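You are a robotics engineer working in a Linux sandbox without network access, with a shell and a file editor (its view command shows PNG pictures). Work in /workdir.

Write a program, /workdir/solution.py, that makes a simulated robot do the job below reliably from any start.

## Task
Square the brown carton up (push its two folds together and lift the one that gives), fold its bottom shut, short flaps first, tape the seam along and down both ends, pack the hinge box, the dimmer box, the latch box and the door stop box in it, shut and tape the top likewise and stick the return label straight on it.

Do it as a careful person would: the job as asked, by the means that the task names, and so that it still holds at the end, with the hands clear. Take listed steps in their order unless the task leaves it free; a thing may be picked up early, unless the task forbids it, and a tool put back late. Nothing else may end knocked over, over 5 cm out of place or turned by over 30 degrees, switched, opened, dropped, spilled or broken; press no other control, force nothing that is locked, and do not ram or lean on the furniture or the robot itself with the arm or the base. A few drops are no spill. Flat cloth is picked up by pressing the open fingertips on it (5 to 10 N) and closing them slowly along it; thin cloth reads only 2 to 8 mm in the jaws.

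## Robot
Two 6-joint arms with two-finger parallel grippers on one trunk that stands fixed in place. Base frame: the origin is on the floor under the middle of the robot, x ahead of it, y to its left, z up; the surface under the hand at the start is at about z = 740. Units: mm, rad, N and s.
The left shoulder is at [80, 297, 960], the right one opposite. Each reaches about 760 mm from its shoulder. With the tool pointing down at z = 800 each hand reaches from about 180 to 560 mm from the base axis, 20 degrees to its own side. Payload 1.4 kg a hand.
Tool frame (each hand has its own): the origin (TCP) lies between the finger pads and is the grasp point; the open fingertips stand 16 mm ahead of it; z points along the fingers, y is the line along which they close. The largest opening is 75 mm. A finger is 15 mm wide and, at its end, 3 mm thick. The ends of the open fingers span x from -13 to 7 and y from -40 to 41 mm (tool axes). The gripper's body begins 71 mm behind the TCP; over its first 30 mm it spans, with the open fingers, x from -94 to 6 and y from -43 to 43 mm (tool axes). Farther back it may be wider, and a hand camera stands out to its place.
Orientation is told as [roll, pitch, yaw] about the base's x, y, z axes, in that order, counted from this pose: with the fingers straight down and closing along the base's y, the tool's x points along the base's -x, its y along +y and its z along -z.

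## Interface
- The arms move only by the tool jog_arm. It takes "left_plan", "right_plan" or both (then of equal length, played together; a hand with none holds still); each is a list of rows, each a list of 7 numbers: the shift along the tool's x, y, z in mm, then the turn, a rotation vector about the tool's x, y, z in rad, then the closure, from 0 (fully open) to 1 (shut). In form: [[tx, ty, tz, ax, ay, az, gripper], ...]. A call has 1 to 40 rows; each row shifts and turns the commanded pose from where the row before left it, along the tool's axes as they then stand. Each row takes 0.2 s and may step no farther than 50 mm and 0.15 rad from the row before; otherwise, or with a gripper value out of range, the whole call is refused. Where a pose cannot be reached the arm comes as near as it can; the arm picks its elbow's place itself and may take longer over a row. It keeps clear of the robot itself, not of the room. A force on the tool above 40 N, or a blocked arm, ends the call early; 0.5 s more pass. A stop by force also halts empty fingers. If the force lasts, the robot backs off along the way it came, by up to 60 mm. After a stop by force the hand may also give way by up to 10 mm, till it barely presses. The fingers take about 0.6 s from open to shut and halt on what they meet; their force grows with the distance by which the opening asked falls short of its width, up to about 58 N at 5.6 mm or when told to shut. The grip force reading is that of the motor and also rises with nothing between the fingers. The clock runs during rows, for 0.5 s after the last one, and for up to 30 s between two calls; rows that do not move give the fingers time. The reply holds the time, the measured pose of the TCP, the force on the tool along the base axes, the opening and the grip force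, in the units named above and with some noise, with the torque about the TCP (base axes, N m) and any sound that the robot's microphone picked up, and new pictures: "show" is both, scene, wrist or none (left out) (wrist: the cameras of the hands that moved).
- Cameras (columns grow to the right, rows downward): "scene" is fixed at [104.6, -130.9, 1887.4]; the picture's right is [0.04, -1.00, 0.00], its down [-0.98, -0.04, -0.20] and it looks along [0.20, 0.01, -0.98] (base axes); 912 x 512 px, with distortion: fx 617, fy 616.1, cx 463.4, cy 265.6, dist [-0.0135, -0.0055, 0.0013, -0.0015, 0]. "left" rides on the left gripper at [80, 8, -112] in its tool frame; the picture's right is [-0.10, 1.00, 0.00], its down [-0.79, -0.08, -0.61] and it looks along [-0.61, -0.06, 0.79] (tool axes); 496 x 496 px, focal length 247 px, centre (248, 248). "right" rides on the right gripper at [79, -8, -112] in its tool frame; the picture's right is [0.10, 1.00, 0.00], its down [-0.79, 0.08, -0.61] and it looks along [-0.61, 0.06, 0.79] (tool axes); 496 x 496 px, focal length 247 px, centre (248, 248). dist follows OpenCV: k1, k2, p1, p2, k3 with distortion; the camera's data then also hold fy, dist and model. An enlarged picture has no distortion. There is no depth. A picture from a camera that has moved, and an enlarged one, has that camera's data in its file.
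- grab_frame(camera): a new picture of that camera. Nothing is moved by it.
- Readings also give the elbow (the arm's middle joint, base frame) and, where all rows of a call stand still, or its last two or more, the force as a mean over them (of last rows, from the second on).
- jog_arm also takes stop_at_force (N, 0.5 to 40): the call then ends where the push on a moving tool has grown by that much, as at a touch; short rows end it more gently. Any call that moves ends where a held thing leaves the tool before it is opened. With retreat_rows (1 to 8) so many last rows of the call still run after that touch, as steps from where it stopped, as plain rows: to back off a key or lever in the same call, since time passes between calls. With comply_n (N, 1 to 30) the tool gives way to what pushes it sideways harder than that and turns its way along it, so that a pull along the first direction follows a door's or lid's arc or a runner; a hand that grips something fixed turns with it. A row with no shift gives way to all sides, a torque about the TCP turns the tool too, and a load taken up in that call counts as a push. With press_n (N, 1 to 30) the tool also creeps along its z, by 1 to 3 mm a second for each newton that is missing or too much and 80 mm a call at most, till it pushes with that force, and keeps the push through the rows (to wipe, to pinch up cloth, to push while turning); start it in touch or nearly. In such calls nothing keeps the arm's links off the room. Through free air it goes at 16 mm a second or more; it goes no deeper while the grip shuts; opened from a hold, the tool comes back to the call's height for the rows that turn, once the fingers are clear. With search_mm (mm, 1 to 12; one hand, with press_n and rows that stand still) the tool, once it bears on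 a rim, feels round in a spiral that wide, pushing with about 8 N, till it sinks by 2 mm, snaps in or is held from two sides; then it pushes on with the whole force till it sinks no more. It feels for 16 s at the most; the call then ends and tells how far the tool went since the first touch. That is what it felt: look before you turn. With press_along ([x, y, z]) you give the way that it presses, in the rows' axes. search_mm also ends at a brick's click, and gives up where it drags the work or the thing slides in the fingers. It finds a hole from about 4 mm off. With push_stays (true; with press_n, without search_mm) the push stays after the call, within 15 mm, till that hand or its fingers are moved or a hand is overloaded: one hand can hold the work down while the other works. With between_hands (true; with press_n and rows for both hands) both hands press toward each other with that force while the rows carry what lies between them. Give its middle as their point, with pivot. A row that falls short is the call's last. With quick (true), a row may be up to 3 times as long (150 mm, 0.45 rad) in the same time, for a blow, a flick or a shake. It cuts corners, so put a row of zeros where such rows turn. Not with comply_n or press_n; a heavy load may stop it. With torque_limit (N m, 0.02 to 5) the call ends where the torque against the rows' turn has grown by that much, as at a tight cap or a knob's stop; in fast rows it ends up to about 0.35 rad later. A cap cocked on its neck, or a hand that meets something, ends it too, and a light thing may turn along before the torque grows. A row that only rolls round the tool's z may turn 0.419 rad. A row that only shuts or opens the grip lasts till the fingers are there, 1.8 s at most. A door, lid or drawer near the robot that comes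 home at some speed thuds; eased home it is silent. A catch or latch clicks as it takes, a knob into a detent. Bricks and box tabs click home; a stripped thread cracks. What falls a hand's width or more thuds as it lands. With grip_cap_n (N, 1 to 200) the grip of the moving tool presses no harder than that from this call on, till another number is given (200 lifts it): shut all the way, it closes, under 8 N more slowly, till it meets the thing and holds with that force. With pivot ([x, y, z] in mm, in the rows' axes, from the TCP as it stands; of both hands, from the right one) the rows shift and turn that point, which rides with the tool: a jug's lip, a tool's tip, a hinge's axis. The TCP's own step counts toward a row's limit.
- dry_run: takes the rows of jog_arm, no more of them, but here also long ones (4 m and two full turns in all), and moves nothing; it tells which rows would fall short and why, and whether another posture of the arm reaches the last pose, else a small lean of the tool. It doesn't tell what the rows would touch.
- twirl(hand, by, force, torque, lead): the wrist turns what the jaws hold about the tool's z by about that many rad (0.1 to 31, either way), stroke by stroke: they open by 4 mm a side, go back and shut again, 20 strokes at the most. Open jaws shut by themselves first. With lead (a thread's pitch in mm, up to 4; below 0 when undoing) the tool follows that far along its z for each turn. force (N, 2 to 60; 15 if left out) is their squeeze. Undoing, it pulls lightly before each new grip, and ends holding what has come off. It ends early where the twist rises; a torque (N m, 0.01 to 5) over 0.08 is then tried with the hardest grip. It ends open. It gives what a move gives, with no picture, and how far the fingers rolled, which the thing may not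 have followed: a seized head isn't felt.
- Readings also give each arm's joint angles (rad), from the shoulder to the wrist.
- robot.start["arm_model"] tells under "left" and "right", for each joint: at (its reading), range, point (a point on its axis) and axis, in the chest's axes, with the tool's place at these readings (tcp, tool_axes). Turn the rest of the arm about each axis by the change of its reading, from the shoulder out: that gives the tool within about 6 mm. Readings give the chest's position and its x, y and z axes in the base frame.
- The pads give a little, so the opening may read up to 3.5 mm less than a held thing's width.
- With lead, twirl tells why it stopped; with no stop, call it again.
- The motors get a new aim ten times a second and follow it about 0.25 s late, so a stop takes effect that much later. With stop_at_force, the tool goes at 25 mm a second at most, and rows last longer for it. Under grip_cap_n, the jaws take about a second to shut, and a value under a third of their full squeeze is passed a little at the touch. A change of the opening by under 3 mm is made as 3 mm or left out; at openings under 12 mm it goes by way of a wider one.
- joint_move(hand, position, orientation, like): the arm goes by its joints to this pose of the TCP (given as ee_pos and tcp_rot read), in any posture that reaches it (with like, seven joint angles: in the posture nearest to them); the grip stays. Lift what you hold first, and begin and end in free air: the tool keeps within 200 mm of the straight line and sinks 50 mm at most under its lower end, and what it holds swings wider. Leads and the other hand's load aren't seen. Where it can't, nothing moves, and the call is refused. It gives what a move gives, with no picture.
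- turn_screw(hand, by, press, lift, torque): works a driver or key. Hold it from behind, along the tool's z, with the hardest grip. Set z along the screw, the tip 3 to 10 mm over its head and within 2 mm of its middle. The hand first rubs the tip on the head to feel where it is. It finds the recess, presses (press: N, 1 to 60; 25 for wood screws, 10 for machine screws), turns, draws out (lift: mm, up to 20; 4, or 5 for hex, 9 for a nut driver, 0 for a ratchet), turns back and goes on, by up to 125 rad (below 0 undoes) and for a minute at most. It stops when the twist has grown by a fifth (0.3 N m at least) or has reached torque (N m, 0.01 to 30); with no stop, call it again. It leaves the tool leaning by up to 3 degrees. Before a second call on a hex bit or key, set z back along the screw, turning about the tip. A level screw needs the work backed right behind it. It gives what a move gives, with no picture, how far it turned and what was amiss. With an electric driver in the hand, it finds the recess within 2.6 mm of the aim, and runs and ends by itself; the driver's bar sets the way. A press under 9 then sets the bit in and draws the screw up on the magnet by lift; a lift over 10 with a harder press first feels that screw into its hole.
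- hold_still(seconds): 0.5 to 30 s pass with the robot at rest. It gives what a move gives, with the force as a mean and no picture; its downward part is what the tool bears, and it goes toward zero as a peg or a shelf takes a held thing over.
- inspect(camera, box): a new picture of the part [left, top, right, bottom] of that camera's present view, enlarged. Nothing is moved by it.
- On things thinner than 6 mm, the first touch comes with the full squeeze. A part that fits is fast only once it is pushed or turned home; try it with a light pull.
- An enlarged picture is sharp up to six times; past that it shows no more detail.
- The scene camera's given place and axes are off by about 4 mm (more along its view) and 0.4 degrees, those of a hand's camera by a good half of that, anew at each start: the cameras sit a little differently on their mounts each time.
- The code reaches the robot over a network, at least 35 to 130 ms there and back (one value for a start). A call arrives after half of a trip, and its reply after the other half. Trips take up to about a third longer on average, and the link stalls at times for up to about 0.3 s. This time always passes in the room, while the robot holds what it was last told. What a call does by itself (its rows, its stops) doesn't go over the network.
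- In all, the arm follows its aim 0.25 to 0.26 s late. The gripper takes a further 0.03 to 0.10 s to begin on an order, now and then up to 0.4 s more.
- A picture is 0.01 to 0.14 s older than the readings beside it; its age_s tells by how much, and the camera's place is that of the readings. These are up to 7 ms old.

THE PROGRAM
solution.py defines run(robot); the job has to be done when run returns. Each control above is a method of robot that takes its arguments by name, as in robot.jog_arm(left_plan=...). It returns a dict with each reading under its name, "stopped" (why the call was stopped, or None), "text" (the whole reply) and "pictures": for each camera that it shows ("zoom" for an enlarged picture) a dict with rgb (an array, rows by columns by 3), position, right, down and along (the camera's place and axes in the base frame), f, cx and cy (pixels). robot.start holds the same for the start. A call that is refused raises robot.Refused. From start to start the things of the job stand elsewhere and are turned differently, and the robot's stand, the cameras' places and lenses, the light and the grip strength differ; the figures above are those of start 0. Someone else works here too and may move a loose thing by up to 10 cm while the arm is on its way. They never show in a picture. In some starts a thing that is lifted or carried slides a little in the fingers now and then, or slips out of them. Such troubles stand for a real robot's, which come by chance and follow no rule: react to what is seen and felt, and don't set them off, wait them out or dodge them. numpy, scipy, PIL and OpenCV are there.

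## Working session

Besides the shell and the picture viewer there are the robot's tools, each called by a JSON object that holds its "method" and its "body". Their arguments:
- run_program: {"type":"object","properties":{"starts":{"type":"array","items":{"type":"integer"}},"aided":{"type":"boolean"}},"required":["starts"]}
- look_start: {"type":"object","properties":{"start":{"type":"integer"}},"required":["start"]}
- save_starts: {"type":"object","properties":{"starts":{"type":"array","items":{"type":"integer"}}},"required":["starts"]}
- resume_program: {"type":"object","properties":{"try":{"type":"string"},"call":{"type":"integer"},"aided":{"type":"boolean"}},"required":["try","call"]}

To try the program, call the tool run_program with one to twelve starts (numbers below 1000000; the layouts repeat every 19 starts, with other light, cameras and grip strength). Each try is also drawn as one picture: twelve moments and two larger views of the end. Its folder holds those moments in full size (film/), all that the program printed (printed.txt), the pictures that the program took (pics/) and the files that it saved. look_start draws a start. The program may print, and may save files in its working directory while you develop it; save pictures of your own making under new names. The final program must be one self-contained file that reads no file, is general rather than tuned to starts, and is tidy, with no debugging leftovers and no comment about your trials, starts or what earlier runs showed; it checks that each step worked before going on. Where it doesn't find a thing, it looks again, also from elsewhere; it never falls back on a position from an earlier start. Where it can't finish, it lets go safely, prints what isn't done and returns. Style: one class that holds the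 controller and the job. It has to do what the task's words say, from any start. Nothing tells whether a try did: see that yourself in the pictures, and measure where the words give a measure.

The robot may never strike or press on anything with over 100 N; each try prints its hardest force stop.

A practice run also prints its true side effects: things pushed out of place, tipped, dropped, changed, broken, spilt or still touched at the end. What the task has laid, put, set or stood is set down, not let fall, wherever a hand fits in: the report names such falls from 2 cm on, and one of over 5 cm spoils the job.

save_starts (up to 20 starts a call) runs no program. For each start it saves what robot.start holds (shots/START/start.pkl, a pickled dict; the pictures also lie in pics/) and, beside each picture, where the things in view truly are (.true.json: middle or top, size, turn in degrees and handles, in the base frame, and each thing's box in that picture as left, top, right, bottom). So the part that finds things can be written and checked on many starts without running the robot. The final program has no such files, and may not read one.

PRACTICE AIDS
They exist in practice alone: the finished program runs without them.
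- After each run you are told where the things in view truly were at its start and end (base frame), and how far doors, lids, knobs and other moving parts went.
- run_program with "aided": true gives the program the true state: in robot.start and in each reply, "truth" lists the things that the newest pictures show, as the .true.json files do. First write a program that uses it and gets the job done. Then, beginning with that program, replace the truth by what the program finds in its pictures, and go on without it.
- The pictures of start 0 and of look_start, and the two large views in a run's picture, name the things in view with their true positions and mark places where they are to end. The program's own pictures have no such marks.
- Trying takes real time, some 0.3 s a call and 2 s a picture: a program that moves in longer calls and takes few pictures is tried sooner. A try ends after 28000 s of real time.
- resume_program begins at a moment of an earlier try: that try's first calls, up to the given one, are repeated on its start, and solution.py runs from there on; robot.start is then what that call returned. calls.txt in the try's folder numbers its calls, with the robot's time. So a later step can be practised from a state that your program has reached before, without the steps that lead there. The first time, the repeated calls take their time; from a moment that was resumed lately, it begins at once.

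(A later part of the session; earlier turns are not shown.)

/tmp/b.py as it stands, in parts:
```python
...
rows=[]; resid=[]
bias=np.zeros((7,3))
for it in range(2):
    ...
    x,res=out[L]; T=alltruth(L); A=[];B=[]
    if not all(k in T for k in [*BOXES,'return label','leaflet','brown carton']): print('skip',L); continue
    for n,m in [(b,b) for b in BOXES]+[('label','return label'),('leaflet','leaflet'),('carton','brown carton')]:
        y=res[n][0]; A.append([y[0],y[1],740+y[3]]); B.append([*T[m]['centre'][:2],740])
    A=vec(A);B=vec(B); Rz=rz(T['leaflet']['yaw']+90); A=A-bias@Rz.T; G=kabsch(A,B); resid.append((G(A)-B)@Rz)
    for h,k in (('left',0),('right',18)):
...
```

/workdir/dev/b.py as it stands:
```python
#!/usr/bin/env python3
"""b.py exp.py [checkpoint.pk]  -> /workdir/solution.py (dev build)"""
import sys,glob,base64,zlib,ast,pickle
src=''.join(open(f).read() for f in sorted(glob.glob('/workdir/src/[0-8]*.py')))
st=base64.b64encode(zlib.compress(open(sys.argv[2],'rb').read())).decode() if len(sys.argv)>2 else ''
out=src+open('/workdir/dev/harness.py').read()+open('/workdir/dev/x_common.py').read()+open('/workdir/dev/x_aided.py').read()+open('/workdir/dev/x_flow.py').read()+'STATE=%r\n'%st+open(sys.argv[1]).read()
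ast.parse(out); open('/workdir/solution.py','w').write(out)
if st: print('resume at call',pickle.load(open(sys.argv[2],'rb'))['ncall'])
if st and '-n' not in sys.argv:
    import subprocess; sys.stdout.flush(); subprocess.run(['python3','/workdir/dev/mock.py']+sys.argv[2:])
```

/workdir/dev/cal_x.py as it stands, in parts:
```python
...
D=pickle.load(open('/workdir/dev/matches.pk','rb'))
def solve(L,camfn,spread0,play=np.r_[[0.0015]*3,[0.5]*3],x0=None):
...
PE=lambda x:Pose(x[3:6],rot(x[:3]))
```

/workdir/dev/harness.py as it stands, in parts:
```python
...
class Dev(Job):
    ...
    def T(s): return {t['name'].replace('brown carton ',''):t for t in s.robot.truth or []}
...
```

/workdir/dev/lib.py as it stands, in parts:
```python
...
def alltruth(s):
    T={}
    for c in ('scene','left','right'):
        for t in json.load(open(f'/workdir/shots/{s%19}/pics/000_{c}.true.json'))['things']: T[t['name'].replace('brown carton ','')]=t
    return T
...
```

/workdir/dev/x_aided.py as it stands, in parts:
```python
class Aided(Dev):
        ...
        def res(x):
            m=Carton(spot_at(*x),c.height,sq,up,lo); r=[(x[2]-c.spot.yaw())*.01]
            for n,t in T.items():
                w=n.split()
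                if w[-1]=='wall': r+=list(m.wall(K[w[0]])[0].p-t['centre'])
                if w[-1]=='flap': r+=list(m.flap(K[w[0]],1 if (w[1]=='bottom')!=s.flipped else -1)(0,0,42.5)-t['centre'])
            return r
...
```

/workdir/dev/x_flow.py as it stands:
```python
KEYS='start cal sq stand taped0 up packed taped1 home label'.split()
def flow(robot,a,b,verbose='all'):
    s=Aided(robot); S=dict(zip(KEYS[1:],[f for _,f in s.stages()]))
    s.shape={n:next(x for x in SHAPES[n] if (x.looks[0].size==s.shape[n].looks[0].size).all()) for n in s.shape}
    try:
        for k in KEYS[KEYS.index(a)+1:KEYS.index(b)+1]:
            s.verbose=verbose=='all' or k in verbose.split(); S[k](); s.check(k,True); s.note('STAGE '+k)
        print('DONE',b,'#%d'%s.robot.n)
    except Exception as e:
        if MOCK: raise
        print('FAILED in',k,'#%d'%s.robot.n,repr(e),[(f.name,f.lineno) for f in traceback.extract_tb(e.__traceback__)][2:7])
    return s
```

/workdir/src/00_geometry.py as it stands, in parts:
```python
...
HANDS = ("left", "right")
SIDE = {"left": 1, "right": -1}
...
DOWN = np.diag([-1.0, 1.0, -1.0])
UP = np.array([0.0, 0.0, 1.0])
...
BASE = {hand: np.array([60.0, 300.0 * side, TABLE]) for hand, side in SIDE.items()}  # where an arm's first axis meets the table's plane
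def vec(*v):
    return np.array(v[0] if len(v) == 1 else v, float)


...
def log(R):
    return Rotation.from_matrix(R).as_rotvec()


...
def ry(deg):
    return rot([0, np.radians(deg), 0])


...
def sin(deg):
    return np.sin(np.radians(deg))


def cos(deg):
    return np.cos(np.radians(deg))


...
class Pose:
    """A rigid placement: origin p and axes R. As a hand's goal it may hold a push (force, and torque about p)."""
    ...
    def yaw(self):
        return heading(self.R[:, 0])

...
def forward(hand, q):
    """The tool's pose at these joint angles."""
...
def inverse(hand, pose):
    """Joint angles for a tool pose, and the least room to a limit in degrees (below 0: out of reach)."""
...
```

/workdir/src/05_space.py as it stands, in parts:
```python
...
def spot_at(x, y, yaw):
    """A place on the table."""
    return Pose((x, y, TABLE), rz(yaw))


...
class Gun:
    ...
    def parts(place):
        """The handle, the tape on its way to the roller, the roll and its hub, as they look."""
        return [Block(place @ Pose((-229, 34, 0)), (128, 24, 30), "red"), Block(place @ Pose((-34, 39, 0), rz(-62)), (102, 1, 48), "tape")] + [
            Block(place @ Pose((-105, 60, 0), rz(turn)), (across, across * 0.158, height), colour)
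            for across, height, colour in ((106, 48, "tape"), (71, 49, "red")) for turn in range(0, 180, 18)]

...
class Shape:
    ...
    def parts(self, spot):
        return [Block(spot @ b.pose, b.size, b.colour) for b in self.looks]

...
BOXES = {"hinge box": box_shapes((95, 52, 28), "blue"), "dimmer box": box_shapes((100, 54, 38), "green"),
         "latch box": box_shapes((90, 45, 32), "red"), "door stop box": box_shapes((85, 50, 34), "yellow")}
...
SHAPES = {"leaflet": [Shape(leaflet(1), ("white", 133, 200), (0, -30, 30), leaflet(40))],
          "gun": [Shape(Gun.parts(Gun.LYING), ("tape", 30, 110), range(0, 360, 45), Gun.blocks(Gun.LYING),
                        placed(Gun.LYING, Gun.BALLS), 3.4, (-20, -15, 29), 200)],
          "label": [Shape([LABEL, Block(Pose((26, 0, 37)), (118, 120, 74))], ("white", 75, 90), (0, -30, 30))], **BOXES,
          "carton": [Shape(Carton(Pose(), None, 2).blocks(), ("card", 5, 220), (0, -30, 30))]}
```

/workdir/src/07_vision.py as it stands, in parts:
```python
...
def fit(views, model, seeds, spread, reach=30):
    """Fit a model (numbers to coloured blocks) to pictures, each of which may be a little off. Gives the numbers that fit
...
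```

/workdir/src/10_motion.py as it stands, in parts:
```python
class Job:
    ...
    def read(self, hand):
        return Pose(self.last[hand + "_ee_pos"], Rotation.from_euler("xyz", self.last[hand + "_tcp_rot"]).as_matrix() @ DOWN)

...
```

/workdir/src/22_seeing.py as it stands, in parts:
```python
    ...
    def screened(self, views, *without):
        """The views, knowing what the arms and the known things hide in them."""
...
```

```bash
cd /workdir && sed -i "s/,'return label','leaflet','brown carton'\]/,'return label','brown carton']/; s/('leaflet','leaflet'),//; s/zeros((7,3))/zeros((6,3))/; s/T\['leaflet'\]\['yaw'\]+90/res['label'][0][2]/" /tmp/b.py && python3 /tmp/b.py
```

```text
skip 2
skip 4
skip 5
skip 12
skip 16
skip 2
skip 4
skip 5
skip 12
skip 16
[[-1.  -0.7 -0.1]
 [-0.4 -0.6 -0.3]
 [-0.4  0.   0.5]
 [ 2.1 -0.  -0.6]
 [-0.4  0.8 -0.7]
 [-0.4  0.1  1.4]] [[0.4 0.8 0.4]
 [0.6 0.6 0.6]
 [0.4 0.3 0.4]
 [1.1 0.9 0.7]
 [0.7 1.3 0.2]
 [0.7 0.5 0.3]]
0 l [ 0.3  0.5  2.  -2.2  0.9] [11.  3.  1.] [ 0.3 -1.   0.7] [-1. -2. -3.]
0 r [-0.4  0.2  2.3 -1.4  0.7] [10. -2. -5.] [ 0.1 -0.4 -0.4] [ 0. -1. -1.]
1 l [-0.1 -0.3 -3.4  0.1 -2.4] [-17.  -1.   0.] [ 0.3 -0.5 -0.1] [ 0.  0. -4.]
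1 r [0.3 0.2 1.5 1.7 0.2] [ 7.  4. -0.] [ 0.3 -0.8  0.3] [ 0.  1. -1.]
3 l [0.3 0.3 2.8 2.  4.1] [12. -1. -1.] [ 0.2 -1.2 -0.4] [-1. -0. -1.]
3 r [ 0.6  0.2  0.8 -2.7  0.5] [ 7. -6. -1.] [-0.1 -1.1 -0.7] [0. 1. 1.]
6 l [ 0.3  0.1 -1.2  0.9  1.4] [-5. -1.  2.] [-0.1 -1.  -0.3] [-1.  0. -2.]
6 r [-0.1  0.3  2.7  0.9 -1.8] [13.  4. -4.] [ 0.  -0.6  0.2] [-2. -1.  2.]
7 l [-0.   0.3  3.1 -1.   0. ] [14.  2. -3.] [ 0.1 -0.4  0.4] [-3.  2.  1.]
7 r [ 0.2 -0.2  0.8 -0.1  2.2] [ 3. -3. -2.] [ 0.  -0.5  0. ] [-1.  3.  3.]
8 l [ 0.2  0.2 -0.7 -1.  -2.2] [-2.  0.  1.] [ 0.2 -1.   0.5] [-1. -0. -0.]
8 r [ 0.6 -0.1 -0.2 -3.3  4.6] [ -0. -12.  -0.] [ 0.1 -1.5 -0.8] [ 0. -0. -1.]
9 l [ 0.2  0.6  3.5 -0.7  3.8] [17.  4.  0.] [-0.3 -0.9  0.3] [ 0. -1. -3.]
9 r [-0.2  0.4  4.5 -0.5 -7.1] [23.  5. -5.] [-0.  -0.3 -0.2] [-0.  0. -0.]
10 l [ 0.4 -0.1  0.9  1.3 -1.6] [ 3. -5.  1.] [ 0.  -0.7 -0.2] [-0.  0. -3.]
10 r [ 0.1 -0.4 -1.2  1.6  3. ] [-6.  5. -2.] [ 0.3 -0.5  0.6] [-2.  0. -1.]
11 l [-0.5  0.2  1.8 -0.  -0.1] [ 7. -0. -4.] [ 0.4 -0.5  0.1] [ 2.  1. -1.]
11 r [-0.  -0.1 -1.5  0.6 -2. ] [-7.  4. -3.] [ 0.2 -0.7  0.4] [-1.  0. -0.]
13 l [ 0.1 -0.1 -0.7  0.2  0.4] [-4. -1. -2.] [ 0.1 -0.6 -0.1] [ 0. -2.  0.]
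13 r [ 0.5  0.1  1.3 -0.6 -2.7] [ 8. -2. -0.] [ 0.2 -1.  -0.2] [-1.  1.  2.]
14 l [-0.  -0.3 -4.3 -0.5  4.6] [-20.   3.   1.] [ 0.3 -0.7  0.3] [ 1. -0. -4.]
14 r [0.4 0.3 2.8 1.4 1.8] [12.  2. -1.] [ 0.1 -1.1  0.7] [ 0.  1. -0.]
15 l [ 0.7 -0.3  0.8  0.7  2.1] [ 2. -1.  1.] [ 0.2 -1.2 -0.1] [-1.  1. -4.]
15 r [ 0.1  0.   2.5  0.6 -2.7] [12.  5. -4.] [ 0.2 -0.5  0. ] [0. 1. 0.]
17 l [ 0.5  0.   1.4  0.4 -0.5] [ 5. -1.  1.] [ 0.2 -1.2  0.1] [-1. -2. -5.]
17 r [-0.5  0.2 -2.6  1.6 -0. ] [-10.   4.  -6.] [ 0.2 -0.1  0.4] [0. 1. 3.]
18 l [-0.5 -0.2 -3.9 -1.4  0.4] [-19.   3.  -3.] [ 0.  -0.2  0.8] [-0. -1. -1.]
18 r [1.5 0.3 2.2 1.7 2.2] [10.  4.  6.] [ 0.3 -2.3  0.4] [-0.  2.  3.]
left 
 [[ 1.1 -0.8  5.2 -0.2 -0.7  0.1]
 [ 4.8  1.6  3.2 -0.5 -0.5 -0. ]
 [ 4.2 -0.1 -0.7  0.   0.   0. ]
 [-0.4 -1.7 -0.1 -0.  -0.1 -0.3]
 [ 0.   0.7 -0.1 -0.  -0.   0. ]
 [-0.9 -0.5 -1.2  0.2 -0.7  0.1]] 
res [0.3 0.5 0.7 0.1 0.1 0.1] raw [10.8  2.5  1.6  0.2  0.3  0.3] [0.3 0.3 2.3 1.1 2.2 0. ]
right 
 [[ 1.2 -2.4  5.2 -0.  -0.9  0.1]
 [ 2.  -2.8  0.2 -0.1 -0.4 -0.1]
 [ 4.2  0.3 -0.1 -0.   0.  -0. ]
 [-0.3  2.5  0.2  0.   0.   0.3]
 [-0.3 -0.7  0.   0.  -0.   0. ]
 [ 0.7  0.9 -3.1  0.1 -0.6  0. ]] 
res [0.6 1.1 0.5 0.1 0.1 0.1] raw [8.9 5.1 1.8 0.1 0.4 0.5] [0.3 0.2 1.9 1.6 2.9 0. ]
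```

```bash
cd /workdir && grep -n "inverse(\|forward(\|arm_balls(\|jacobian(\|offset\|lens_error\|BASE\[" src/* dev/harness.py dev/mock*.py dev/x_common.py | cut -c1-210; cat src/12_planning.py
```

```text
src/00_geometry.py:138:def forward(hand, q):
src/00_geometry.py:150:def inverse(hand, pose):
src/00_geometry.py:171:def jacobian(hand, q):
src/00_geometry.py:173:    a = forward(hand, q)
src/00_geometry.py:176:        b = forward(hand, q + step)
src/05_space.py:35:def arm_balls(hand, q, opening, held=None):
src/05_space.py:37:    tool = forward(hand, q)
src/10_motion.py:7:        self.offset = {h: np.zeros(6) for h in HANDS}
src/10_motion.py:8:        self.lens_error = {c: Pose() for c in HANDS + ("scene",)}
src/10_motion.py:31:    # ---- poses: "read" is what the motors tell, all others are corrected by the joint offsets
src/10_motion.py:37:        return forward(hand, inverse(hand, pose)[0] + self.offset[hand])
src/10_motion.py:51:        return jacobian(hand, inverse(hand, pose)[0]).T @ push / STIFFNESS if push.any() else np.zeros(6)
src/10_motion.py:56:        J = vec([pose.pushing(f, point).push for f in np.eye(3)]) @ jacobian(hand, inverse(hand, pose)[0])
src/10_motion.py:61:        q, room = inverse(hand, pose)
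src/10_motion.py:62:        q = q - self.offset[hand]
src/10_motion.py:75:        q = inverse(hand, pose)[0] - self.offset[hand] + self.give(hand, pose)
src/10_motion.py:76:        return forward(hand, np.clip(q, LIMITS[:, 0] + 0.005, LIMITS[:, 1] - 0.005))
src/10_motion.py:152:        pose = forward(hand, (1 - t) * inverse(hand, a)[0] + t * inverse(hand, b)[0])
src/12_planning.py:4:        askew = rot(UP * (self.offset["right"][0] - self.offset["left"][0]) / 2)
src/12_planning.py:12:        q = pose if isinstance(pose, np.ndarray) else inverse(hand, pose or self.aim(hand))[0]
src/12_planning.py:15:        return arm_balls(hand, q, opening, self.held[hand])
src/12_planning.py:43:        across = unit(np.cross(pose.p - BASE[hand], UP))
src/12_planning.py:60:        ends = [inverse(hand, pose)[0] for pose in (self.aim(hand), goal)]
src/12_planning.py:61:        low, high = LIMITS[:, 0] + self.offset[hand] + 0.04, LIMITS[:, 1] + self.offset[hand] - 0.04
src/12_planning.py:115:        way = [forward(hand, q) for q in self.route(hand, goal, self.blocks() if blocks is None else blocks, widest)]
src/20_calibration.py:6:            view.pose = view.told @ self.lens_error["scene"]
src/20_calibration.py:9:            view.pose = tool @ self.mount[view.name] @ self.lens_error[view.name]
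src/20_calibration.py:70:        """Find the joint offsets and camera mounts with which the rays of matched features meet."""
src/20_calibration.py:81:                self.offset[hand] = x[12 * k:12 * k + 6].copy()
src/20_calibration.py:83:                self.lens_error[name] = Pose(x[k + 3:k + 6], rot(x[k:k + 3]))
src/20_calibration.py:114:        self.note("calibrated", good.sum(), 100 * good.mean(), *np.degrees([*self.offset.values()]))
src/20_calibration.py:139:        swing = Pose(BASE[hand], rz(1.6 * turn)) @ Pose(-BASE[hand])
src/22_seeing.py:22:                arms = {h: arm_balls(h, inverse(h, read)[0] + self.offset[h], width) for h, (read, width) in view.hands.items()}
src/25_handling.py:91:                return [tip_at(tip, pointing(heading(tip - BASE[hand]), dip, roll)) for tip in tips]
src/28_layout.py:55:        self.packer = min(HANDS, key=lambda hand: max(norm(self.spots[name].p - BASE[hand]) for name in BOXES))
src/45_folding.py:10:        along = wall.R[:, 1] * np.sign(wall.R[:, 1] @ (wall.p - BASE[hand]))
src/60_packing.py:18:        self.slide(name, start, start + 110 * unit(BASE[self.packer] - start.p), 6, **{self.packer: [self.shape[name].looks[0].size * UP]})
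src/60_packing.py:38:        places = [Pose(BASE[self.packer] + rz(azimuth) @ vec(radius, 0, 0), rz(azimuth - turn + skew)) for skew, radius, azimuth in
src/60_packing.py:53:        return -np.sign(self.carton.spot.inv()(BASE[self.packer])[1])
src/60_packing.py:78:        return sorted((name for name in BOXES if not self.in_carton(self.spots[name].p)), key=lambda name: norm(self.spots[name].p - BASE[self.packer]))
dev/harness.py:76:            for h in plans: f.write(json.dumps([s.robot.n,h,list(inverse(h,s.sent[h])[0]),list(inverse(h,s.read(h))[0]),s.last[h+'_force'],s.last[h+'_ft_torque']])+'\n')
dev/mockall.py:23:        s.learn_grey=lambda v:0; Job.find_all(s,[]); s.table=CK['table']; s.offset=CK['offset']; s.goal={h:s.at(h) for h in HANDS}
    # ---- keeping clear of things

    def blocks(self, *without):
        askew = rot(UP * (self.offset["right"][0] - self.offset["left"][0]) / 2)
        found = {"table": [Block(Pose((0, 0, TABLE - 50)), (4000, 4000, 100))],
                 "trunk": [Block(Pose((40, 0, 830), askew), (244, 846, 60)), Block(Pose((10, 0, 910)), (160, 380, 100)),
                           Block(Pose((-50, 0, 1400)), (70, 70, 1000)), *[Block(Pose(base + 185 * UP), (90, 80, 130)) for base in BASE.values()]],
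                 "carton": self.carton.blocks() if self.carton else [], **self.things}
        return [block for name, blocks in found.items() if name not in without for block in blocks]

    def balls(self, hand, pose=None, opening=None):
        q = pose if isinstance(pose, np.ndarray) else inverse(hand, pose or self.aim(hand))[0]
        if opening is None:
            opening = max(self.width(hand), 75 * (1 - self.grip[hand]))
        return arm_balls(hand, q, opening, self.held[hand])

    def rate(self, hand, way, blocks, opening=None, other=None, touching=0, enough=15.0, beat=-999.0):
        """The least of joint room (degrees) and clearance (mm) along a way. Blocks may be given pose by pose."""
        worst = enough
        for pose in way:
            worst = min(worst, self.room(hand, pose))
            if worst <= beat:
                return worst
        for i, pose in enumerate(way):
            balls = self.balls(hand, pose, opening)
            if touching:
                balls = balls[norm(balls[:, :3] - pose(0, 0, 16)) > touching]
            worst = min(worst, distance(balls, blocks[i] if isinstance(blocks[0], list) else blocks),
                        999 if other is None else ball_distance(balls, other) - 18)
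            if worst <= beat:
                break
        return worst

    def choose(self, hand, make, options, blocks, opening=None, other=None, touching=0, enough=15.0, least=0.0, what="the work"):
        """The first of the options whose way is rated high enough, or else the best."""
        option, rating = self.best(options, lambda o, beat: self.rate(hand, make(*o), blocks, opening, other, touching, enough, beat), enough)
        self.need(rating >= least, "the %s hand has no room for %s" % (hand, what))
        return option

    def raised(self, hand, up, pose=None):
        """The hand's pose with the fingertips higher up, pitched outward as far as the reach asks."""
        pose = pose or self.aim(hand)
        across = unit(np.cross(pose.p - BASE[hand], UP))
        poses = (tip_at(pose(0, 0, 16) + up * UP, rot(across * np.radians(pitch)) @ pose.R) for pitch in range(0, 46, 3))
        return self.best(poses, lambda p, _: self.room(hand, p), 5)[0]

    def way_up(self, hand, grasp, opening, blocks, beat=-999.0):
        """The shift that takes a hand up from a grasp, straight if there is room for that, and its rating."""
        shifts = [rz(bearing) @ vec(out, 0, up) for out, up in ((0, 65), (25, 60), (45, 48), (55, 32), (65, 12)) for bearing in range(0, 360, 20 if out else 360)]
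        other = self.balls(OTHER[hand])
        there = self.rate(hand, [grasp], blocks, opening, other)
        if there <= beat:
            return shifts[0], there
        return self.best(shifts, lambda shift, top: self.rate(hand, [grasp + t * shift for t in (1, 0.6, 0.3)], blocks, opening, other, 0, there, top),
                         min(0, there - 3))

    def route(self, hand, goal, blocks, opening=None):
        """Joint angles to pass through on a free way to the goal (two random trees, then short cuts)."""
        other = self.balls(OTHER[hand])
        ends = [inverse(hand, pose)[0] for pose in (self.aim(hand), goal)]
        low, high = LIMITS[:, 0] + self.offset[hand] + 0.04, LIMITS[:, 1] + self.offset[hand] - 0.04

        def gap(balls):
            return min(distance(balls, blocks), ball_distance(balls, other) - 18)

        end_balls = [self.balls(hand, q, opening) for q in ends]
        end_gaps = [gap(balls) - 2 for balls in end_balls]

        def free(a, b):
            t = 0.0
            while t < 1:
                balls = self.balls(hand, a + t * (b - a), opening)
                needed = min([20.0] + [g + 0.1 * norm(balls - e).max() for g, e in zip(end_gaps, end_balls)])
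                spare = gap(balls) - needed
                if spare < 0:
                    return False
                t += (0.8 * spare + 6) / (100 * norm(self.balls(hand, a + (t + 0.01) * (b - a), opening) - balls).max() + 1e-6)
            return True

        if free(*ends):
            return ends[1:]
        random = np.random.default_rng(0)
        trees = [[[q]] for q in ends]
        for attempt in range(1500):
            own, far = trees[attempt % 2], trees[1 - attempt % 2]
            wish = ends[0] + random.uniform(0, 1, 6) * (ends[1] - ends[0]) + random.normal(0, 0.3 + attempt / 2000, 6)
            branch = min(own, key=lambda b: norm(b[-1] - wish))
            step = np.clip(wish, low, high) - branch[-1]
            q = branch[-1] + step * min(1.0, random.uniform(0.1, 0.9) / norm(step))
            if not free(q, branch[-1]):
                continue
            own.append(branch + [q])
            meeting = min(far, key=lambda b: norm(b[-1] - q))
            if free(q, meeting[-1]):
                path = (own[-1] + meeting[::-1])[::1 - 2 * (attempt % 2)]
                for _ in range(40):
                    i, j = sorted(random.choice(len(path) - 1, 2, replace=False))
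                    a, b = [path[k] + random.uniform() * (path[k + 1] - path[k]) for k in (i, j)]
                    if free(a, b):
                        path = path[:i + 1] + [a, b] + path[j + 1:]
                corners = [0]
                while corners[-1] < len(path) - 1:
                    i = corners[-1]
                    corners.append(next(j for j in range(len(path) - 1, i, -1) if j == i + 1 or free(path[i], path[j])))
                return [path[i] for i in corners[1:]]
        raise Failed("no free way for the %s arm" % hand)

    def travel(self, hand, goal, opening=None, blocks=None, speed=220.0):
        """Bring a hand to a pose through free air, around what stands in the way."""
        if goal.off(self.aim(hand), 100) < 0.5 and (opening is None or abs(1 - opening / 75 - self.grip[hand]) < 0.01):
            return
        if hand in self.adrift:
            self.regain(hand)
        widest = None if opening is None else max(opening, self.width(hand))
        way = [forward(hand, q) for q in self.route(hand, goal, self.blocks() if blocks is None else blocks, widest)]
        if not self.go(hand, [pose for pose in way for _ in range(2)], joints=True, speed=speed, spin=40,
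                       grip=None if opening is None else 1 - opening / 75):
            raise Failed("the %s arm was stopped on its way" % hand)

    def travel_both(self, **goals):
        """Bring hands to their (pose, opening), in an order in which neither is in the other's way."""
        gaps = {h: ball_distance(self.balls(h, *goals[h]), self.balls(OTHER[h])) for h in goals}
        first = max(goals, key=gaps.get)
        if gaps[first] < 35:
            self.watch(OTHER[first], self.carton.pose.p)
        for hand in sorted(goals, key=gaps.get, reverse=True):
            self.travel(hand, *goals[hand])

    def approach_carton(self, **goals):
        """Bring hands to their (pose, opening) at the carton, and see that it is still where it was. Gives it as seen from there."""
        self.travel_both(**goals)
        was = self.carton
        self.need(self.find_carton() < 14, "the carton was moved")
        seen = self.carton
        self.put_carton(was)
        self.travel_both(**goals)
        return seen

    def watch(self, hand, point, turn=0, facing=None):
        """Take a hand out of the way, with its camera turned to a point: from the side that a wall is facing, or else so
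        that the scene camera sees the point too."""
        side, eye = SIDE[hand], self.scene.pose.p
        sight = [Block(Pose(point + t * (eye - point), axes(eye - point, x=(1, 0, 0))), (330 * (1 - t), 330 * (1 - t), 150)) for t in (0.1, 0.25, 0.4, 0.55)]
        blocks, other = self.blocks(), self.balls(OTHER[hand])

        def pose(height, azimuth, radius, roll):
            wrist = vec(60, 300 * side, height) + rz(side * (azimuth + turn)) @ vec(radius, 0, 0)
            aim = unit(point - wrist)
            return Pose(wrist, pointing(heading(aim), -np.degrees(np.arcsin(aim[2])), side * roll)) @ Pose((44, 0, 166))

        def rating(goal, beat):
            if self.rate(hand, [goal], blocks, 75, other, enough=40, beat=5) <= 5 or distance(self.balls(hand, goal, 75), blocks) < 30:
                return -900.0
            return distance(self.balls(hand, goal, 75), sight) if facing is None else unit((goal @ self.mount[hand]).p - point) @ facing - 0.45

        places = ((1170, 1110), (5, 25, -15, 50), (250, 320, 200)) if facing is None else ((1100, 1030), (0, 12), (300, 450, 520, 550))
        goal, found = self.best((pose(*o) for o in product(*places, (0, 45, -45))), rating, 0)
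        if found > -900 and norm(goal.p - self.aim(hand).p) > 25:
            self.travel(hand, goal, 75)
```

```bash
cd /workdir && cat > /tmp/c.py <<'E'
exec(open('/workdir/dev/lib.py').read())
np.set_printoptions(suppress=True,linewidth=220)
rows=pickle.load(open('/tmp/rows.pk','rb'))
def kabsch(A,B):
    R=Rotation.align_vectors(B-B.mean(0),A-A.mean(0))[0].as_matrix(); return Pose(B.mean(0)-R@A.mean(0),R)
def test(xs,ys,zs):
    E={h:[] for h in HANDS}
    for h in HANDS:
        P=vec(list(product(xs,vec(ys)*SIDE[h],zs))); Q=[inverse(h,Pose(p,DOWN))[0] for p in P]; P=vec([forward(h,q).p for q in Q]); c=BASE[h]+vec(280,-60*SIDE[h],130)
        for L,hh,off,t,w,_ in rows:
            if hh==h:
                B=kabsch(vec([forward(h,q+off).p for q in Q]),P); E[h].append(np.r_[t-(B(c)-c),np.degrees(w-log(B.R))])
    print(xs,ys,zs,*[str(np.mean(E[h],0).round(1))+str(np.std(E[h],0).round(2)) for h in HANDS])
for xs in ((220,480),(200,380)):
    for ys in ((0,500),(-100,300),(150,450)):
        for zs in ((780,1000),(780,850),(850,1100)): test(xs,ys,zs)
E
python3 /tmp/c.py
```

```text
(220, 480) (0, 500) (780, 1000) [-0.6 -0.5 -1.2  0.2 -0.7  0.1][2.9 1.  0.9 0.2 0.1 0.2] [ 1.8  0.4 -2.8  0.1 -0.6 -0. ][2.5 1.6 0.9 0.1 0.2 0.2]
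(220, 480) (0, 500) (780, 850) [-0.6 -0.5 -1.2  0.2 -0.7  0.1][2.7 0.9 0.9 0.2 0.2 0.2] [ 1.7  0.4 -2.8  0.1 -0.7 -0. ][2.3 1.7 0.9 0.1 0.2 0.2]
(220, 480) (0, 500) (850, 1100) [-0.5 -0.5 -1.2  0.2 -0.7  0.1][3.  1.1 0.9 0.2 0.1 0.2] [ 1.9  0.3 -2.8  0.1 -0.6 -0. ][2.5 1.6 0.8 0.1 0.2 0.3]
(220, 480) (-100, 300) (780, 1000) [-0.7 -0.1 -1.   0.2 -0.7  0.2][1.5 4.5 0.8 0.3 0.1 0.4] [ 1.2 -1.5 -2.4 -0.  -0.6 -0.2][1.7 3.8 1.1 0.3 0.2 0.3]
(220, 480) (-100, 300) (780, 850) [-0.8 -0.1 -1.   0.2 -0.7  0.2][1.3 4.3 0.8 0.3 0.2 0.4] [ 1.1 -1.3 -2.3 -0.1 -0.6 -0.2][1.6 3.7 1.1 0.3 0.2 0.4]
(220, 480) (-100, 300) (850, 1100) [-0.7 -0.  -1.   0.2 -0.7  0.2][1.7 4.8 0.8 0.3 0.1 0.4] [ 1.3 -1.6 -2.4 -0.  -0.6 -0.1][1.7 3.9 1.1 0.3 0.2 0.3]
(220, 480) (150, 450) (780, 1000) [-0.7 -0.6 -1.   0.1 -0.6  0.1][1.4 0.9 0.8 0.2 0.1 0.1] [ 1.1  0.7 -2.4  0.1 -0.6  0. ][1.6 1.4 1.  0.1 0.2 0.2]
(220, 480) (150, 450) (780, 850) [-0.8 -0.6 -1.   0.1 -0.7  0.1][1.2 0.8 0.8 0.2 0.1 0.1] [ 1.   0.7 -2.4  0.1 -0.6  0. ][1.5 1.4 1.  0.1 0.2 0.1]
(220, 480) (150, 450) (850, 1100) [-0.7 -0.6 -1.   0.1 -0.6  0.1][1.5 1.  0.8 0.2 0.2 0.1] [ 1.2  0.7 -2.4  0.1 -0.6  0. ][1.6 1.4 1.  0.1 0.2 0.2]
(200, 380) (0, 500) (780, 1000) [-0.5 -0.5 -1.2  0.2 -0.7  0.1][3.3 1.2 1.  0.2 0.1 0.2] [ 2.   0.3 -2.8  0.1 -0.6 -0.1][2.7 1.6 0.9 0.1 0.2 0.3]
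(200, 380) (0, 500) (780, 850) [-0.6 -0.5 -1.2  0.2 -0.7  0.1][3.1 1.1 0.9 0.2 0.2 0.2] [ 1.9  0.3 -2.8  0.1 -0.7 -0.1][2.6 1.6 0.9 0.2 0.3 0.3]
(200, 380) (0, 500) (850, 1100) [-0.5 -0.5 -1.2  0.2 -0.7  0.1][3.4 1.4 1.  0.2 0.1 0.2] [ 2.1  0.2 -2.8  0.1 -0.6 -0.1][2.8 1.6 0.8 0.1 0.2 0.3]
(200, 380) (-100, 300) (780, 1000) [-0.8  0.1 -1.   0.2 -0.7  0.2][1.2 5.3 0.8 0.3 0.2 0.6] [ 1.1 -1.9 -2.4 -0.1 -0.6 -0.3][1.5 4.3 1.  0.3 0.2 0.5]
(200, 380) (-100, 300) (780, 850) [-0.9  0.  -0.9  0.3 -0.7  0.2][0.9 5.2 0.8 0.3 0.2 0.6] [ 0.9 -1.8 -2.3 -0.1 -0.6 -0.3][1.5 4.3 1.1 0.3 0.2 0.5]
(200, 380) (-100, 300) (850, 1100) [-0.7  0.1 -1.   0.2 -0.6  0.2][1.4 5.6 0.8 0.3 0.2 0.6] [ 1.2 -2.  -2.4 -0.1 -0.6 -0.2][1.6 4.5 1.1 0.3 0.2 0.5]
(200, 380) (150, 450) (780, 1000) [-0.8 -0.6 -1.   0.1 -0.6  0.1][1.6 1.2 0.8 0.2 0.2 0.2] [ 1.2  0.7 -2.5  0.1 -0.6  0. ][1.7 1.4 1.  0.1 0.2 0.3]
(200, 380) (150, 450) (780, 850) [-0.8 -0.6 -1.   0.1 -0.7  0.1][1.4 1.1 0.8 0.2 0.2 0.2] [ 1.1  0.7 -2.4  0.1 -0.6  0. ][1.6 1.4 1.  0.2 0.2 0.3]
(200, 380) (150, 450) (850, 1100) [-0.7 -0.6 -1.   0.1 -0.6  0.1][1.8 1.4 0.8 0.2 0.2 0.2] [ 1.3  0.7 -2.5  0.1 -0.6  0. ][1.7 1.5 1.  0.1 0.2 0.3]
```

```bash
cd /workdir && cat > /tmp/b.py <<'E'
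exec(open('/workdir/dev/cal_x.py').read())
np.set_printoptions(suppress=True,linewidth=220)
from functools import lru_cache
def kabsch(A,B):
    R=Rotation.align_vectors(B-B.mean(0),A-A.mean(0))[0].as_matrix(); return Pose(B.mean(0)-R@A.mean(0),R)
PP={h:vec(list(product((250,500),vec(200,400)*SIDE[h],(780,900)))) for h in HANDS}; QQ={h:[inverse(h,Pose(p,DOWN))[0] for p in PP[h]] for h in HANDS}
def sag(q,e):
    fore=q[1]+q[2]-np.pi/2; t4=np.cos(fore+q[3]); t3=(np.cos(fore)+.3*t4)/1.0; t2=(1.6*np.sin(q[1])+t3)/1.6
    return vec(0,e[0]*t2,e[1]*t3,e[2]*t4,0,0)
@lru_cache(64)
def reg(h,y):
    y=vec(y); return kabsch(vec([forward(h,q+y[:6]+sag(q,y[6:])).p for q in QQ[h]]),PP[h])
def mk(H):
  def cam(j,v,x):
    if v.name=='scene': return v.told@PE(x[36:42])
    h=v.name; y=x[18*(h=='right'):]; c=BASE[h]+vec(280,-60*SIDE[h],130); e=x[42:45]*(H=='sag')
    K=Pose((0,0,-1.7),ry(-.65)) if H=='const' else Pose()
    return Pose(c)@PE(y[12:18])@K@Pose(-c)@reg(h,(*y[:6],*e))@forward(h,v.q+y[:6]+sag(v.q,e))@j.mount[h]@PE(y[6:12])
  return cam
for L in range(int(sys.argv[1]),19,2):
  for H in ('none','const','sag'):
    arm=np.r_[np.radians([.01,.6,.6,3,2.5,3.]),lens,[.0025]*3,[1.]*3]
    x,own,med,poses=solve(L,mk(H),np.r_[arm,arm,[.007]*3,4,4,8,[.02]*3])
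    j,V=D[L]['j'],D[L]['V']; T=alltruth(L); res=[]
    for v,p in zip(V,poses): v.pose=mk(H)(j,v,x)
    for n in ['gun','label','carton',*BOXES]:
        S=SHAPES[n][0]; s0=j.spots[n]
        y,sc=fit(j.screened(V,n),lambda x:S.parts(spot_at(*x[:3])+x[3]*UP),[(*s0.p[:2],s0.yaw(),0)],(40,40,30,20),35); res.append(y)
    print('%2d %5s'%(L,H),np.round(solve.cost),np.degrees(x[36:39]).round(1),x[39:42].round(0),np.degrees(x[42:]).round(2),'z',vec(res)[:,3].round(1),'xy',np.mean([r[:2]-T[n]['centre'][:2] for r,n in zip(res[3:],BOXES) if n in T],0).round(1),flush=True)
E
export OMP_NUM_THREADS=1; python3 /tmp/b.py 0 >/tmp/o0 & python3 /tmp/b.py 1 >/tmp/o1; wait; cat /tmp/o0 /tmp/o1 | sort -k2,2 -k1,1n
```

```text
 0   sag [589.  13.   8.] [-0.  -0.2  0. ] [ 0. -3. -7.] [0.3 0.4 0.1] z [ 0.6  2.6  1.1 -1.5 -1.   0.4 -1.8] xy [-0.8  0.4]
 1   sag [364.  13.   8.] [0.1 0.  0.2] [-1. -3.  9.] [ 0.1 -0.   0.2] z [-0.1  1.2  1.6 -0.4 -0.7 -1.  -2.8] xy [ 0.1 -1.3]
 2   sag [476.  14.  14.] [ 0.3 -0.2  0. ] [-0. -2. -8.] [0.3 0.1 0.4] z [-0.5  0.8  0.2 -1.  -3.8 -2.5 -4.3] xy [-0.4 -1.2]
 3   sag [394.  11.   4.] [-0.2  0.  -0.2] [-2.  3.  5.] [0.2 0.4 0.1] z [ 2.5  3.8  3.6  0.8  0.4  0.8 -0.7] xy [-1.1 -2.5]
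 4   sag [372.  12.   6.] [-0.  -0.4  0.1] [-0. -0.  1.] [0.3 0.  0.3] z [ 0.7  1.6  1.8 -0.   0.1  0.1 -1.4] xy [-0.2 -1. ]
 5   sag [444.   6.   9.] [-0.1  0.  -0.1] [-1.  1. -2.] [0.2 0.1 0.1] z [ 1.4  2.6  2.7  0.5 -0.6 -1.4 -1.3] xy [0.8 0.2]
 6   sag [370.   9.   8.] [-0.1  0.2 -0.1] [ 0. -0. -0.] [ 0.2 -0.1  0.2] z [ 0.8  1.3  3.   1.   1.3  0.6 -1.4] xy [-0.3 -0.3]
 7   sag [368.  13.   9.] [ 0.  -0.1  0.2] [ 1. -1. -6.] [ 0.1 -0.1  0.2] z [ 0.8  0.1  2.7  1.6 -0.2  1.6 -0.7] xy [-0.2  0.4]
 8   sag [526.   9.   6.] [-0.  -0.2  0.2] [0. 1. 4.] [0.2 0.1 0.1] z [ 1.6  2.2  3.3 -0.2 -1.9  0.5 -1.2] xy [-0.5 -0.7]
 9   sag [414.  20.   8.] [-0.1 -0.3  0.4] [-1.  4.  3.] [0.1 0.4 0.1] z [-0.8 -1.3  1.1 -0.4 -2.8 -1.2 -0.7] xy [-1.1 -1. ]
10   sag [429.   9.  10.] [-0.3  0.5 -0.2] [ 2. -1. -1.] [ 0.3 -0.1  0.4] z [ 0.8  2.2  2.7 -0.4  0.5 -0.3 -1.6] xy [ 0.9 -1.2]
11   sag [486.   9.  10.] [-0.1  0.3 -0.2] [ -1.   1. -13.] [ 0.2 -0.1  0.3] z [ 0.9  1.6  2.8 -1.  -0.6 -0.6 -3.4] xy [ 0.4 -1. ]
12   sag [380.   9.   7.] [0.2 0.1 0.1] [-1.  0. -5.] [ 0.2 -0.   0.2] z [ 1.4  2.8  2.7 -0.3 -0.6 -0.8 -2.4] xy [ 0.2 -0.7]
13   sag [422.  10.   6.] [ 0.2 -0.4 -0.3] [-1. -3. -1.] [0.3 0.  0.2] z [ 2.   2.4  4.3  2.   2.3  2.8 -0.2] xy [-0.5  0.8]
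14   sag [478.  15.   9.] [-0.2  0.4  0.1] [ 1. -1.  9.] [ 0.1 -0.1  0.2] z [ 0.4  1.2  2.1  1.8  0.6  1.2 -1.2] xy [1.1 0.6]
15   sag [445.  14.   8.] [-0.4 -0.   0.1] [-1.  1.  6.] [0.2 0.1 0.3] z [ 0.9  2.   2.   0.3 -0.8 -0.2 -0.8] xy [-0.4 -0.7]
16   sag [512.  11.  10.] [ 0.1 -0.4  0.2] [-2. -1. -3.] [0.2 0.1 0.3] z [ 0.3  1.5  2.5 -0.4 -0.6 -0.3 -2. ] xy [-0.5  0.5]
17   sag [416.  20.  10.] [-0.4  0.2  0.2] [-1.  1. -1.] [0.1 0.1 0.1] z [ 2.1  2.9  3.2  1.5  0.5  1.4 -1.5] xy [ 0.7 -1.2]
18   sag [730.  20.  24.] [0.4 0.  0.3] [ 0. -0.  0.] [ 0.3 -0.1  0.1] z [ 4.4  4.9  4.1  2.   1.3  1.4 -1.8] xy [ 0.1 -1.5]
 0  none [591.  15.   8.] [-0.1 -0.2  0. ] [ 0. -4. -8.] [0. 0. 0.] z [ 0.   2.7  0.9 -0.8 -1.3 -1.  -3. ] xy [-1.1  0.5]
 1  none [365.  13.   9.] [ 0.1 -0.   0.2] [-0. -3.  9.] [0. 0. 0.] z [-0.5  1.   1.5 -0.4 -0.5 -1.6 -2.9] xy [-0.2 -1.2]
 2  none [478.  17.  17.] [ 0.2 -0.4  0.2] [ 2. -4. -9.] [0. 0. 0.] z [-1.5 -0.4 -0.9 -1.2 -4.5 -4.2 -5.4] xy [-0.5 -0.8]
 3  none [394.  14.   4.] [-0.2  0.1 -0.3] [-3.  2.  5.] [0. 0. 0.] z [ 1.7  2.7  2.8  0.2 -1.  -0.3 -2.1] xy [-1.  -2.2]
 4  none [374.  14.   6.] [-0.1 -0.5  0.1] [ 1. -1.  2.] [0. 0. 0.] z [-0.6 -0.3  0.6 -0.1 -0.6 -1.6 -3.2] xy [-0.5 -0.6]
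 5  none [445.   7.   9.] [-0.2  0.  -0.2] [-1.  1. -2.] [0. 0. 0.] z [ 0.6  1.6  1.9  0.1 -1.7 -3.1 -2.7] xy [0.7 0.5]
 6  none [371.   9.   9.] [-0.1  0.1 -0.1] [ 1. -1.  0.] [0. 0. 0.] z [-0.1  0.4  2.3  0.7  0.2 -0.9 -2.7] xy [-0.3 -0.2]
 7  none [369.  13.  10.] [-0.  -0.1  0.2] [ 0. -1. -6.] [0. 0. 0.] z [ 0.5 -0.4  2.2  1.5 -0.7  1.7 -1.5] xy [-0.4  0.5]
 8  none [527.  10.   6.] [-0.1 -0.2  0.2] [ 0. -1.  4.] [0. 0. 0.] z [ 0.9  1.2  2.7 -0.6 -3.4 -0.2 -2.5] xy [-0.6 -0.4]
 9  none [415.  22.   8.] [-0.1 -0.4  0.4] [0. 4. 2.] [0. 0. 0.] z [-1.2 -1.7  0.9 -0.  -3.4 -1.5 -1.6] xy [-1.  -0.7]
10  none [432.  12.  11.] [-0.4  0.4 -0.1] [ 3. -2. -0.] [0. 0. 0.] z [-0.4  0.7  2.1 -0.1 -1.4 -0.6 -2.6] xy [ 0.5 -1.1]
11  none [489.   9.  11.] [-0.2  0.3 -0.2] [ -1.   0. -12.] [0. 0. 0.] z [ 0.4  1.1  2.4 -0.7 -0.9 -1.5 -4.5] xy [ 0.1 -0.9]
12  none [381.   9.   7.] [0.2 0.1 0. ] [-1.  0. -4.] [0. 0. 0.] z [ 0.5  1.5  1.9 -0.1 -0.8 -1.6 -3.9] xy [-0.1 -0.5]
13  none [424.  12.   7.] [ 0.2 -0.4 -0.4] [-3. -3. -0.] [0. 0. 0.] z [ 0.8  0.7  3.1  1.6  0.4  1.5 -2.1] xy [-0.6  0.9]
14  none [479.  15.  10.] [-0.2  0.3  0.2] [ 1. -1. 10.] [0. 0. 0.] z [-0.1  0.8  1.4  1.6  0.5  0.7 -2.1] xy [0.9 0.6]
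15  none [445.  17.   8.] [-0.4 -0.1  0.2] [0. 1. 7.] [0. 0. 0.] z [ 0.1  0.9  1.1  0.1 -1.4 -1.2 -2.4] xy [-0.4 -0.5]
16  none [512.  12.  10.] [ 0.1 -0.4  0.3] [-1. -1. -3.] [0. 0. 0.] z [-0.2  1.5  2.   0.1 -0.8 -0.9 -3. ] xy [-0.7  0.6]
17  none [417.  20.  10.] [-0.4  0.2  0.1] [-2.  1. -1.] [0. 0. 0.] z [ 1.8  2.2  2.7  1.4  0.4  0.7 -2.5] xy [ 0.7 -1.1]
18  none [732.  20.  26.] [0.3 0.1 0.2] [-1. -2.  0.] [0. 0. 0.] z [ 4.6  5.4  3.3  1.  -0.1  0.1 -3.5] xy [-0.1 -1.5]
 0 const [590.  12.   8.] [ 0.1 -0.2  0. ] [ 1. -1. -6.] [0. 0. 0.] z [-1.   0.9 -0.9 -3.5 -2.8 -0.8 -3.2] xy [0.  0.4]
 1 const [365.  12.   9.] [0.1 0.1 0.1] [-3. -2.  7.] [0. 0. 0.] z [-0.4  0.5  0.9 -1.6 -2.4 -0.5 -3.5] xy [ 0.9 -1.3]
 2 const [477.  14.  17.] [ 0.3 -0.1 -0.1] [-2. -1. -8.] [0. 0. 0.] z [-1.4 -0.2 -0.5 -2.7 -5.3 -3.  -5.3] xy [ 0.1 -1.1]
 3 const [394.  12.   4.] [-0.1 -0.  -0.1] [-1.  3.  4.] [0. 0. 0.] z [ 1.5  3.2  2.8 -0.6 -0.1  0.1 -1.6] xy [-0.1 -2.5]
 4 const [373.  13.   6.] [ 0.  -0.4 -0. ] [-1.  1.  2.] [0. 0. 0.] z [-0.4  0.7  0.8 -1.8 -1.4 -0.4 -1.9] xy [ 0.4 -0.8]
 5 const [444.   6.   9.] [-0.1 -0.1 -0. ] [-0.  2. -3.] [0. 0. 0.] z [ 0.8  2.1  2.1 -1.1 -1.  -0.6 -1. ] xy [1.8 0.3]
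 6 const [371.   9.   9.] [-0.   0.2 -0.2] [-0.  1. -0.] [0. 0. 0.] z [-0.4  0.1  1.6 -0.9  0.4  0.5 -1.8] xy [ 0.6 -0.3]
 7 const [369.  14.   9.] [ 0.  -0.2  0.2] [ 2. -1. -6.] [0. 0. 0.] z [-0.2 -0.1  2.2 -0.1 -1.3 -0.   0.1] xy [0.7 0.4]
 8 const [528.  10.   6.] [ 0.  -0.2  0.1] [0. 2. 5.] [0. 0. 0.] z [-0.1  0.9  1.5 -2.  -2.8 -1.3 -2.3] xy [ 0.4 -0.6]
 9 const [415.  21.   8.] [-0.1 -0.3  0.2] [-2.  5.  2.] [0. 0. 0.] z [-1.2 -1.4  0.6 -1.5 -2.3 -1.7 -0.1] xy [-0.2 -0.9]
10 const [429.  11.  11.] [-0.2  0.5 -0.3] [ 1. -0. -0.] [0. 0. 0.] z [-0.2  1.3  1.5 -2.2  0.1 -1.8 -2.8] xy [ 1.5 -1.2]
11 const [487.   8.  11.] [-0.   0.2 -0.1] [  1.   2. -11.] [0. 0. 0.] z [-0.   0.5  1.5 -3.  -2.3 -1.6 -3.4] xy [ 1.3 -1.1]
12 const [381.  10.   8.] [ 0.3 -0.   0.2] [ 0.  1. -5.] [0. 0. 0.] z [ 0.3  2.1  1.5 -2.7 -2.6 -2.2 -2.7] xy [ 1.1 -0.7]
13 const [423.  11.   7.] [ 0.3 -0.6 -0.2] [ 0. -1.  0.] [0. 0. 0.] z [ 0.3  1.2  2.9 -0.3  1.3  1.2 -1.2] xy [0.4 0.8]
14 const [479.  14.  10.] [-0.2  0.4  0. ] [ 0. -0.  8.] [0. 0. 0.] z [-1.  -0.3  1.4 -0.6 -2.  -0.5 -1.8] xy [1.9 0.5]
15 const [445.  16.   9.] [-0.3  0.  -0.1] [-1.  2.  6.] [0. 0. 0.] z [ 0.3  1.9  1.7 -1.  -1.8 -0.5 -0.5] xy [ 0.3 -0.6]
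16 const [512.  12.  10.] [ 0.1 -0.3  0.1] [-3. -0. -4.] [0. 0. 0.] z [-1.  -0.   1.7 -2.4 -2.2 -1.4 -2.5] xy [0.4 0.5]
17 const [416.  20.  10.] [-0.3  0.   0.3] [ 0.  3. -0.] [0. 0. 0.] z [ 1.1  2.6  2.8  0.1 -0.9  1.1 -0.4] xy [ 1.7 -1.3]
18 const [734.  22.  26.] [ 0.5 -0.1  0.4] [2. 2. 2.] [0. 0. 0.] z [ 0.8  1.   1.6 -0.4 -0.9 -0.7 -2.9] xy [ 1.  -1.4]
```

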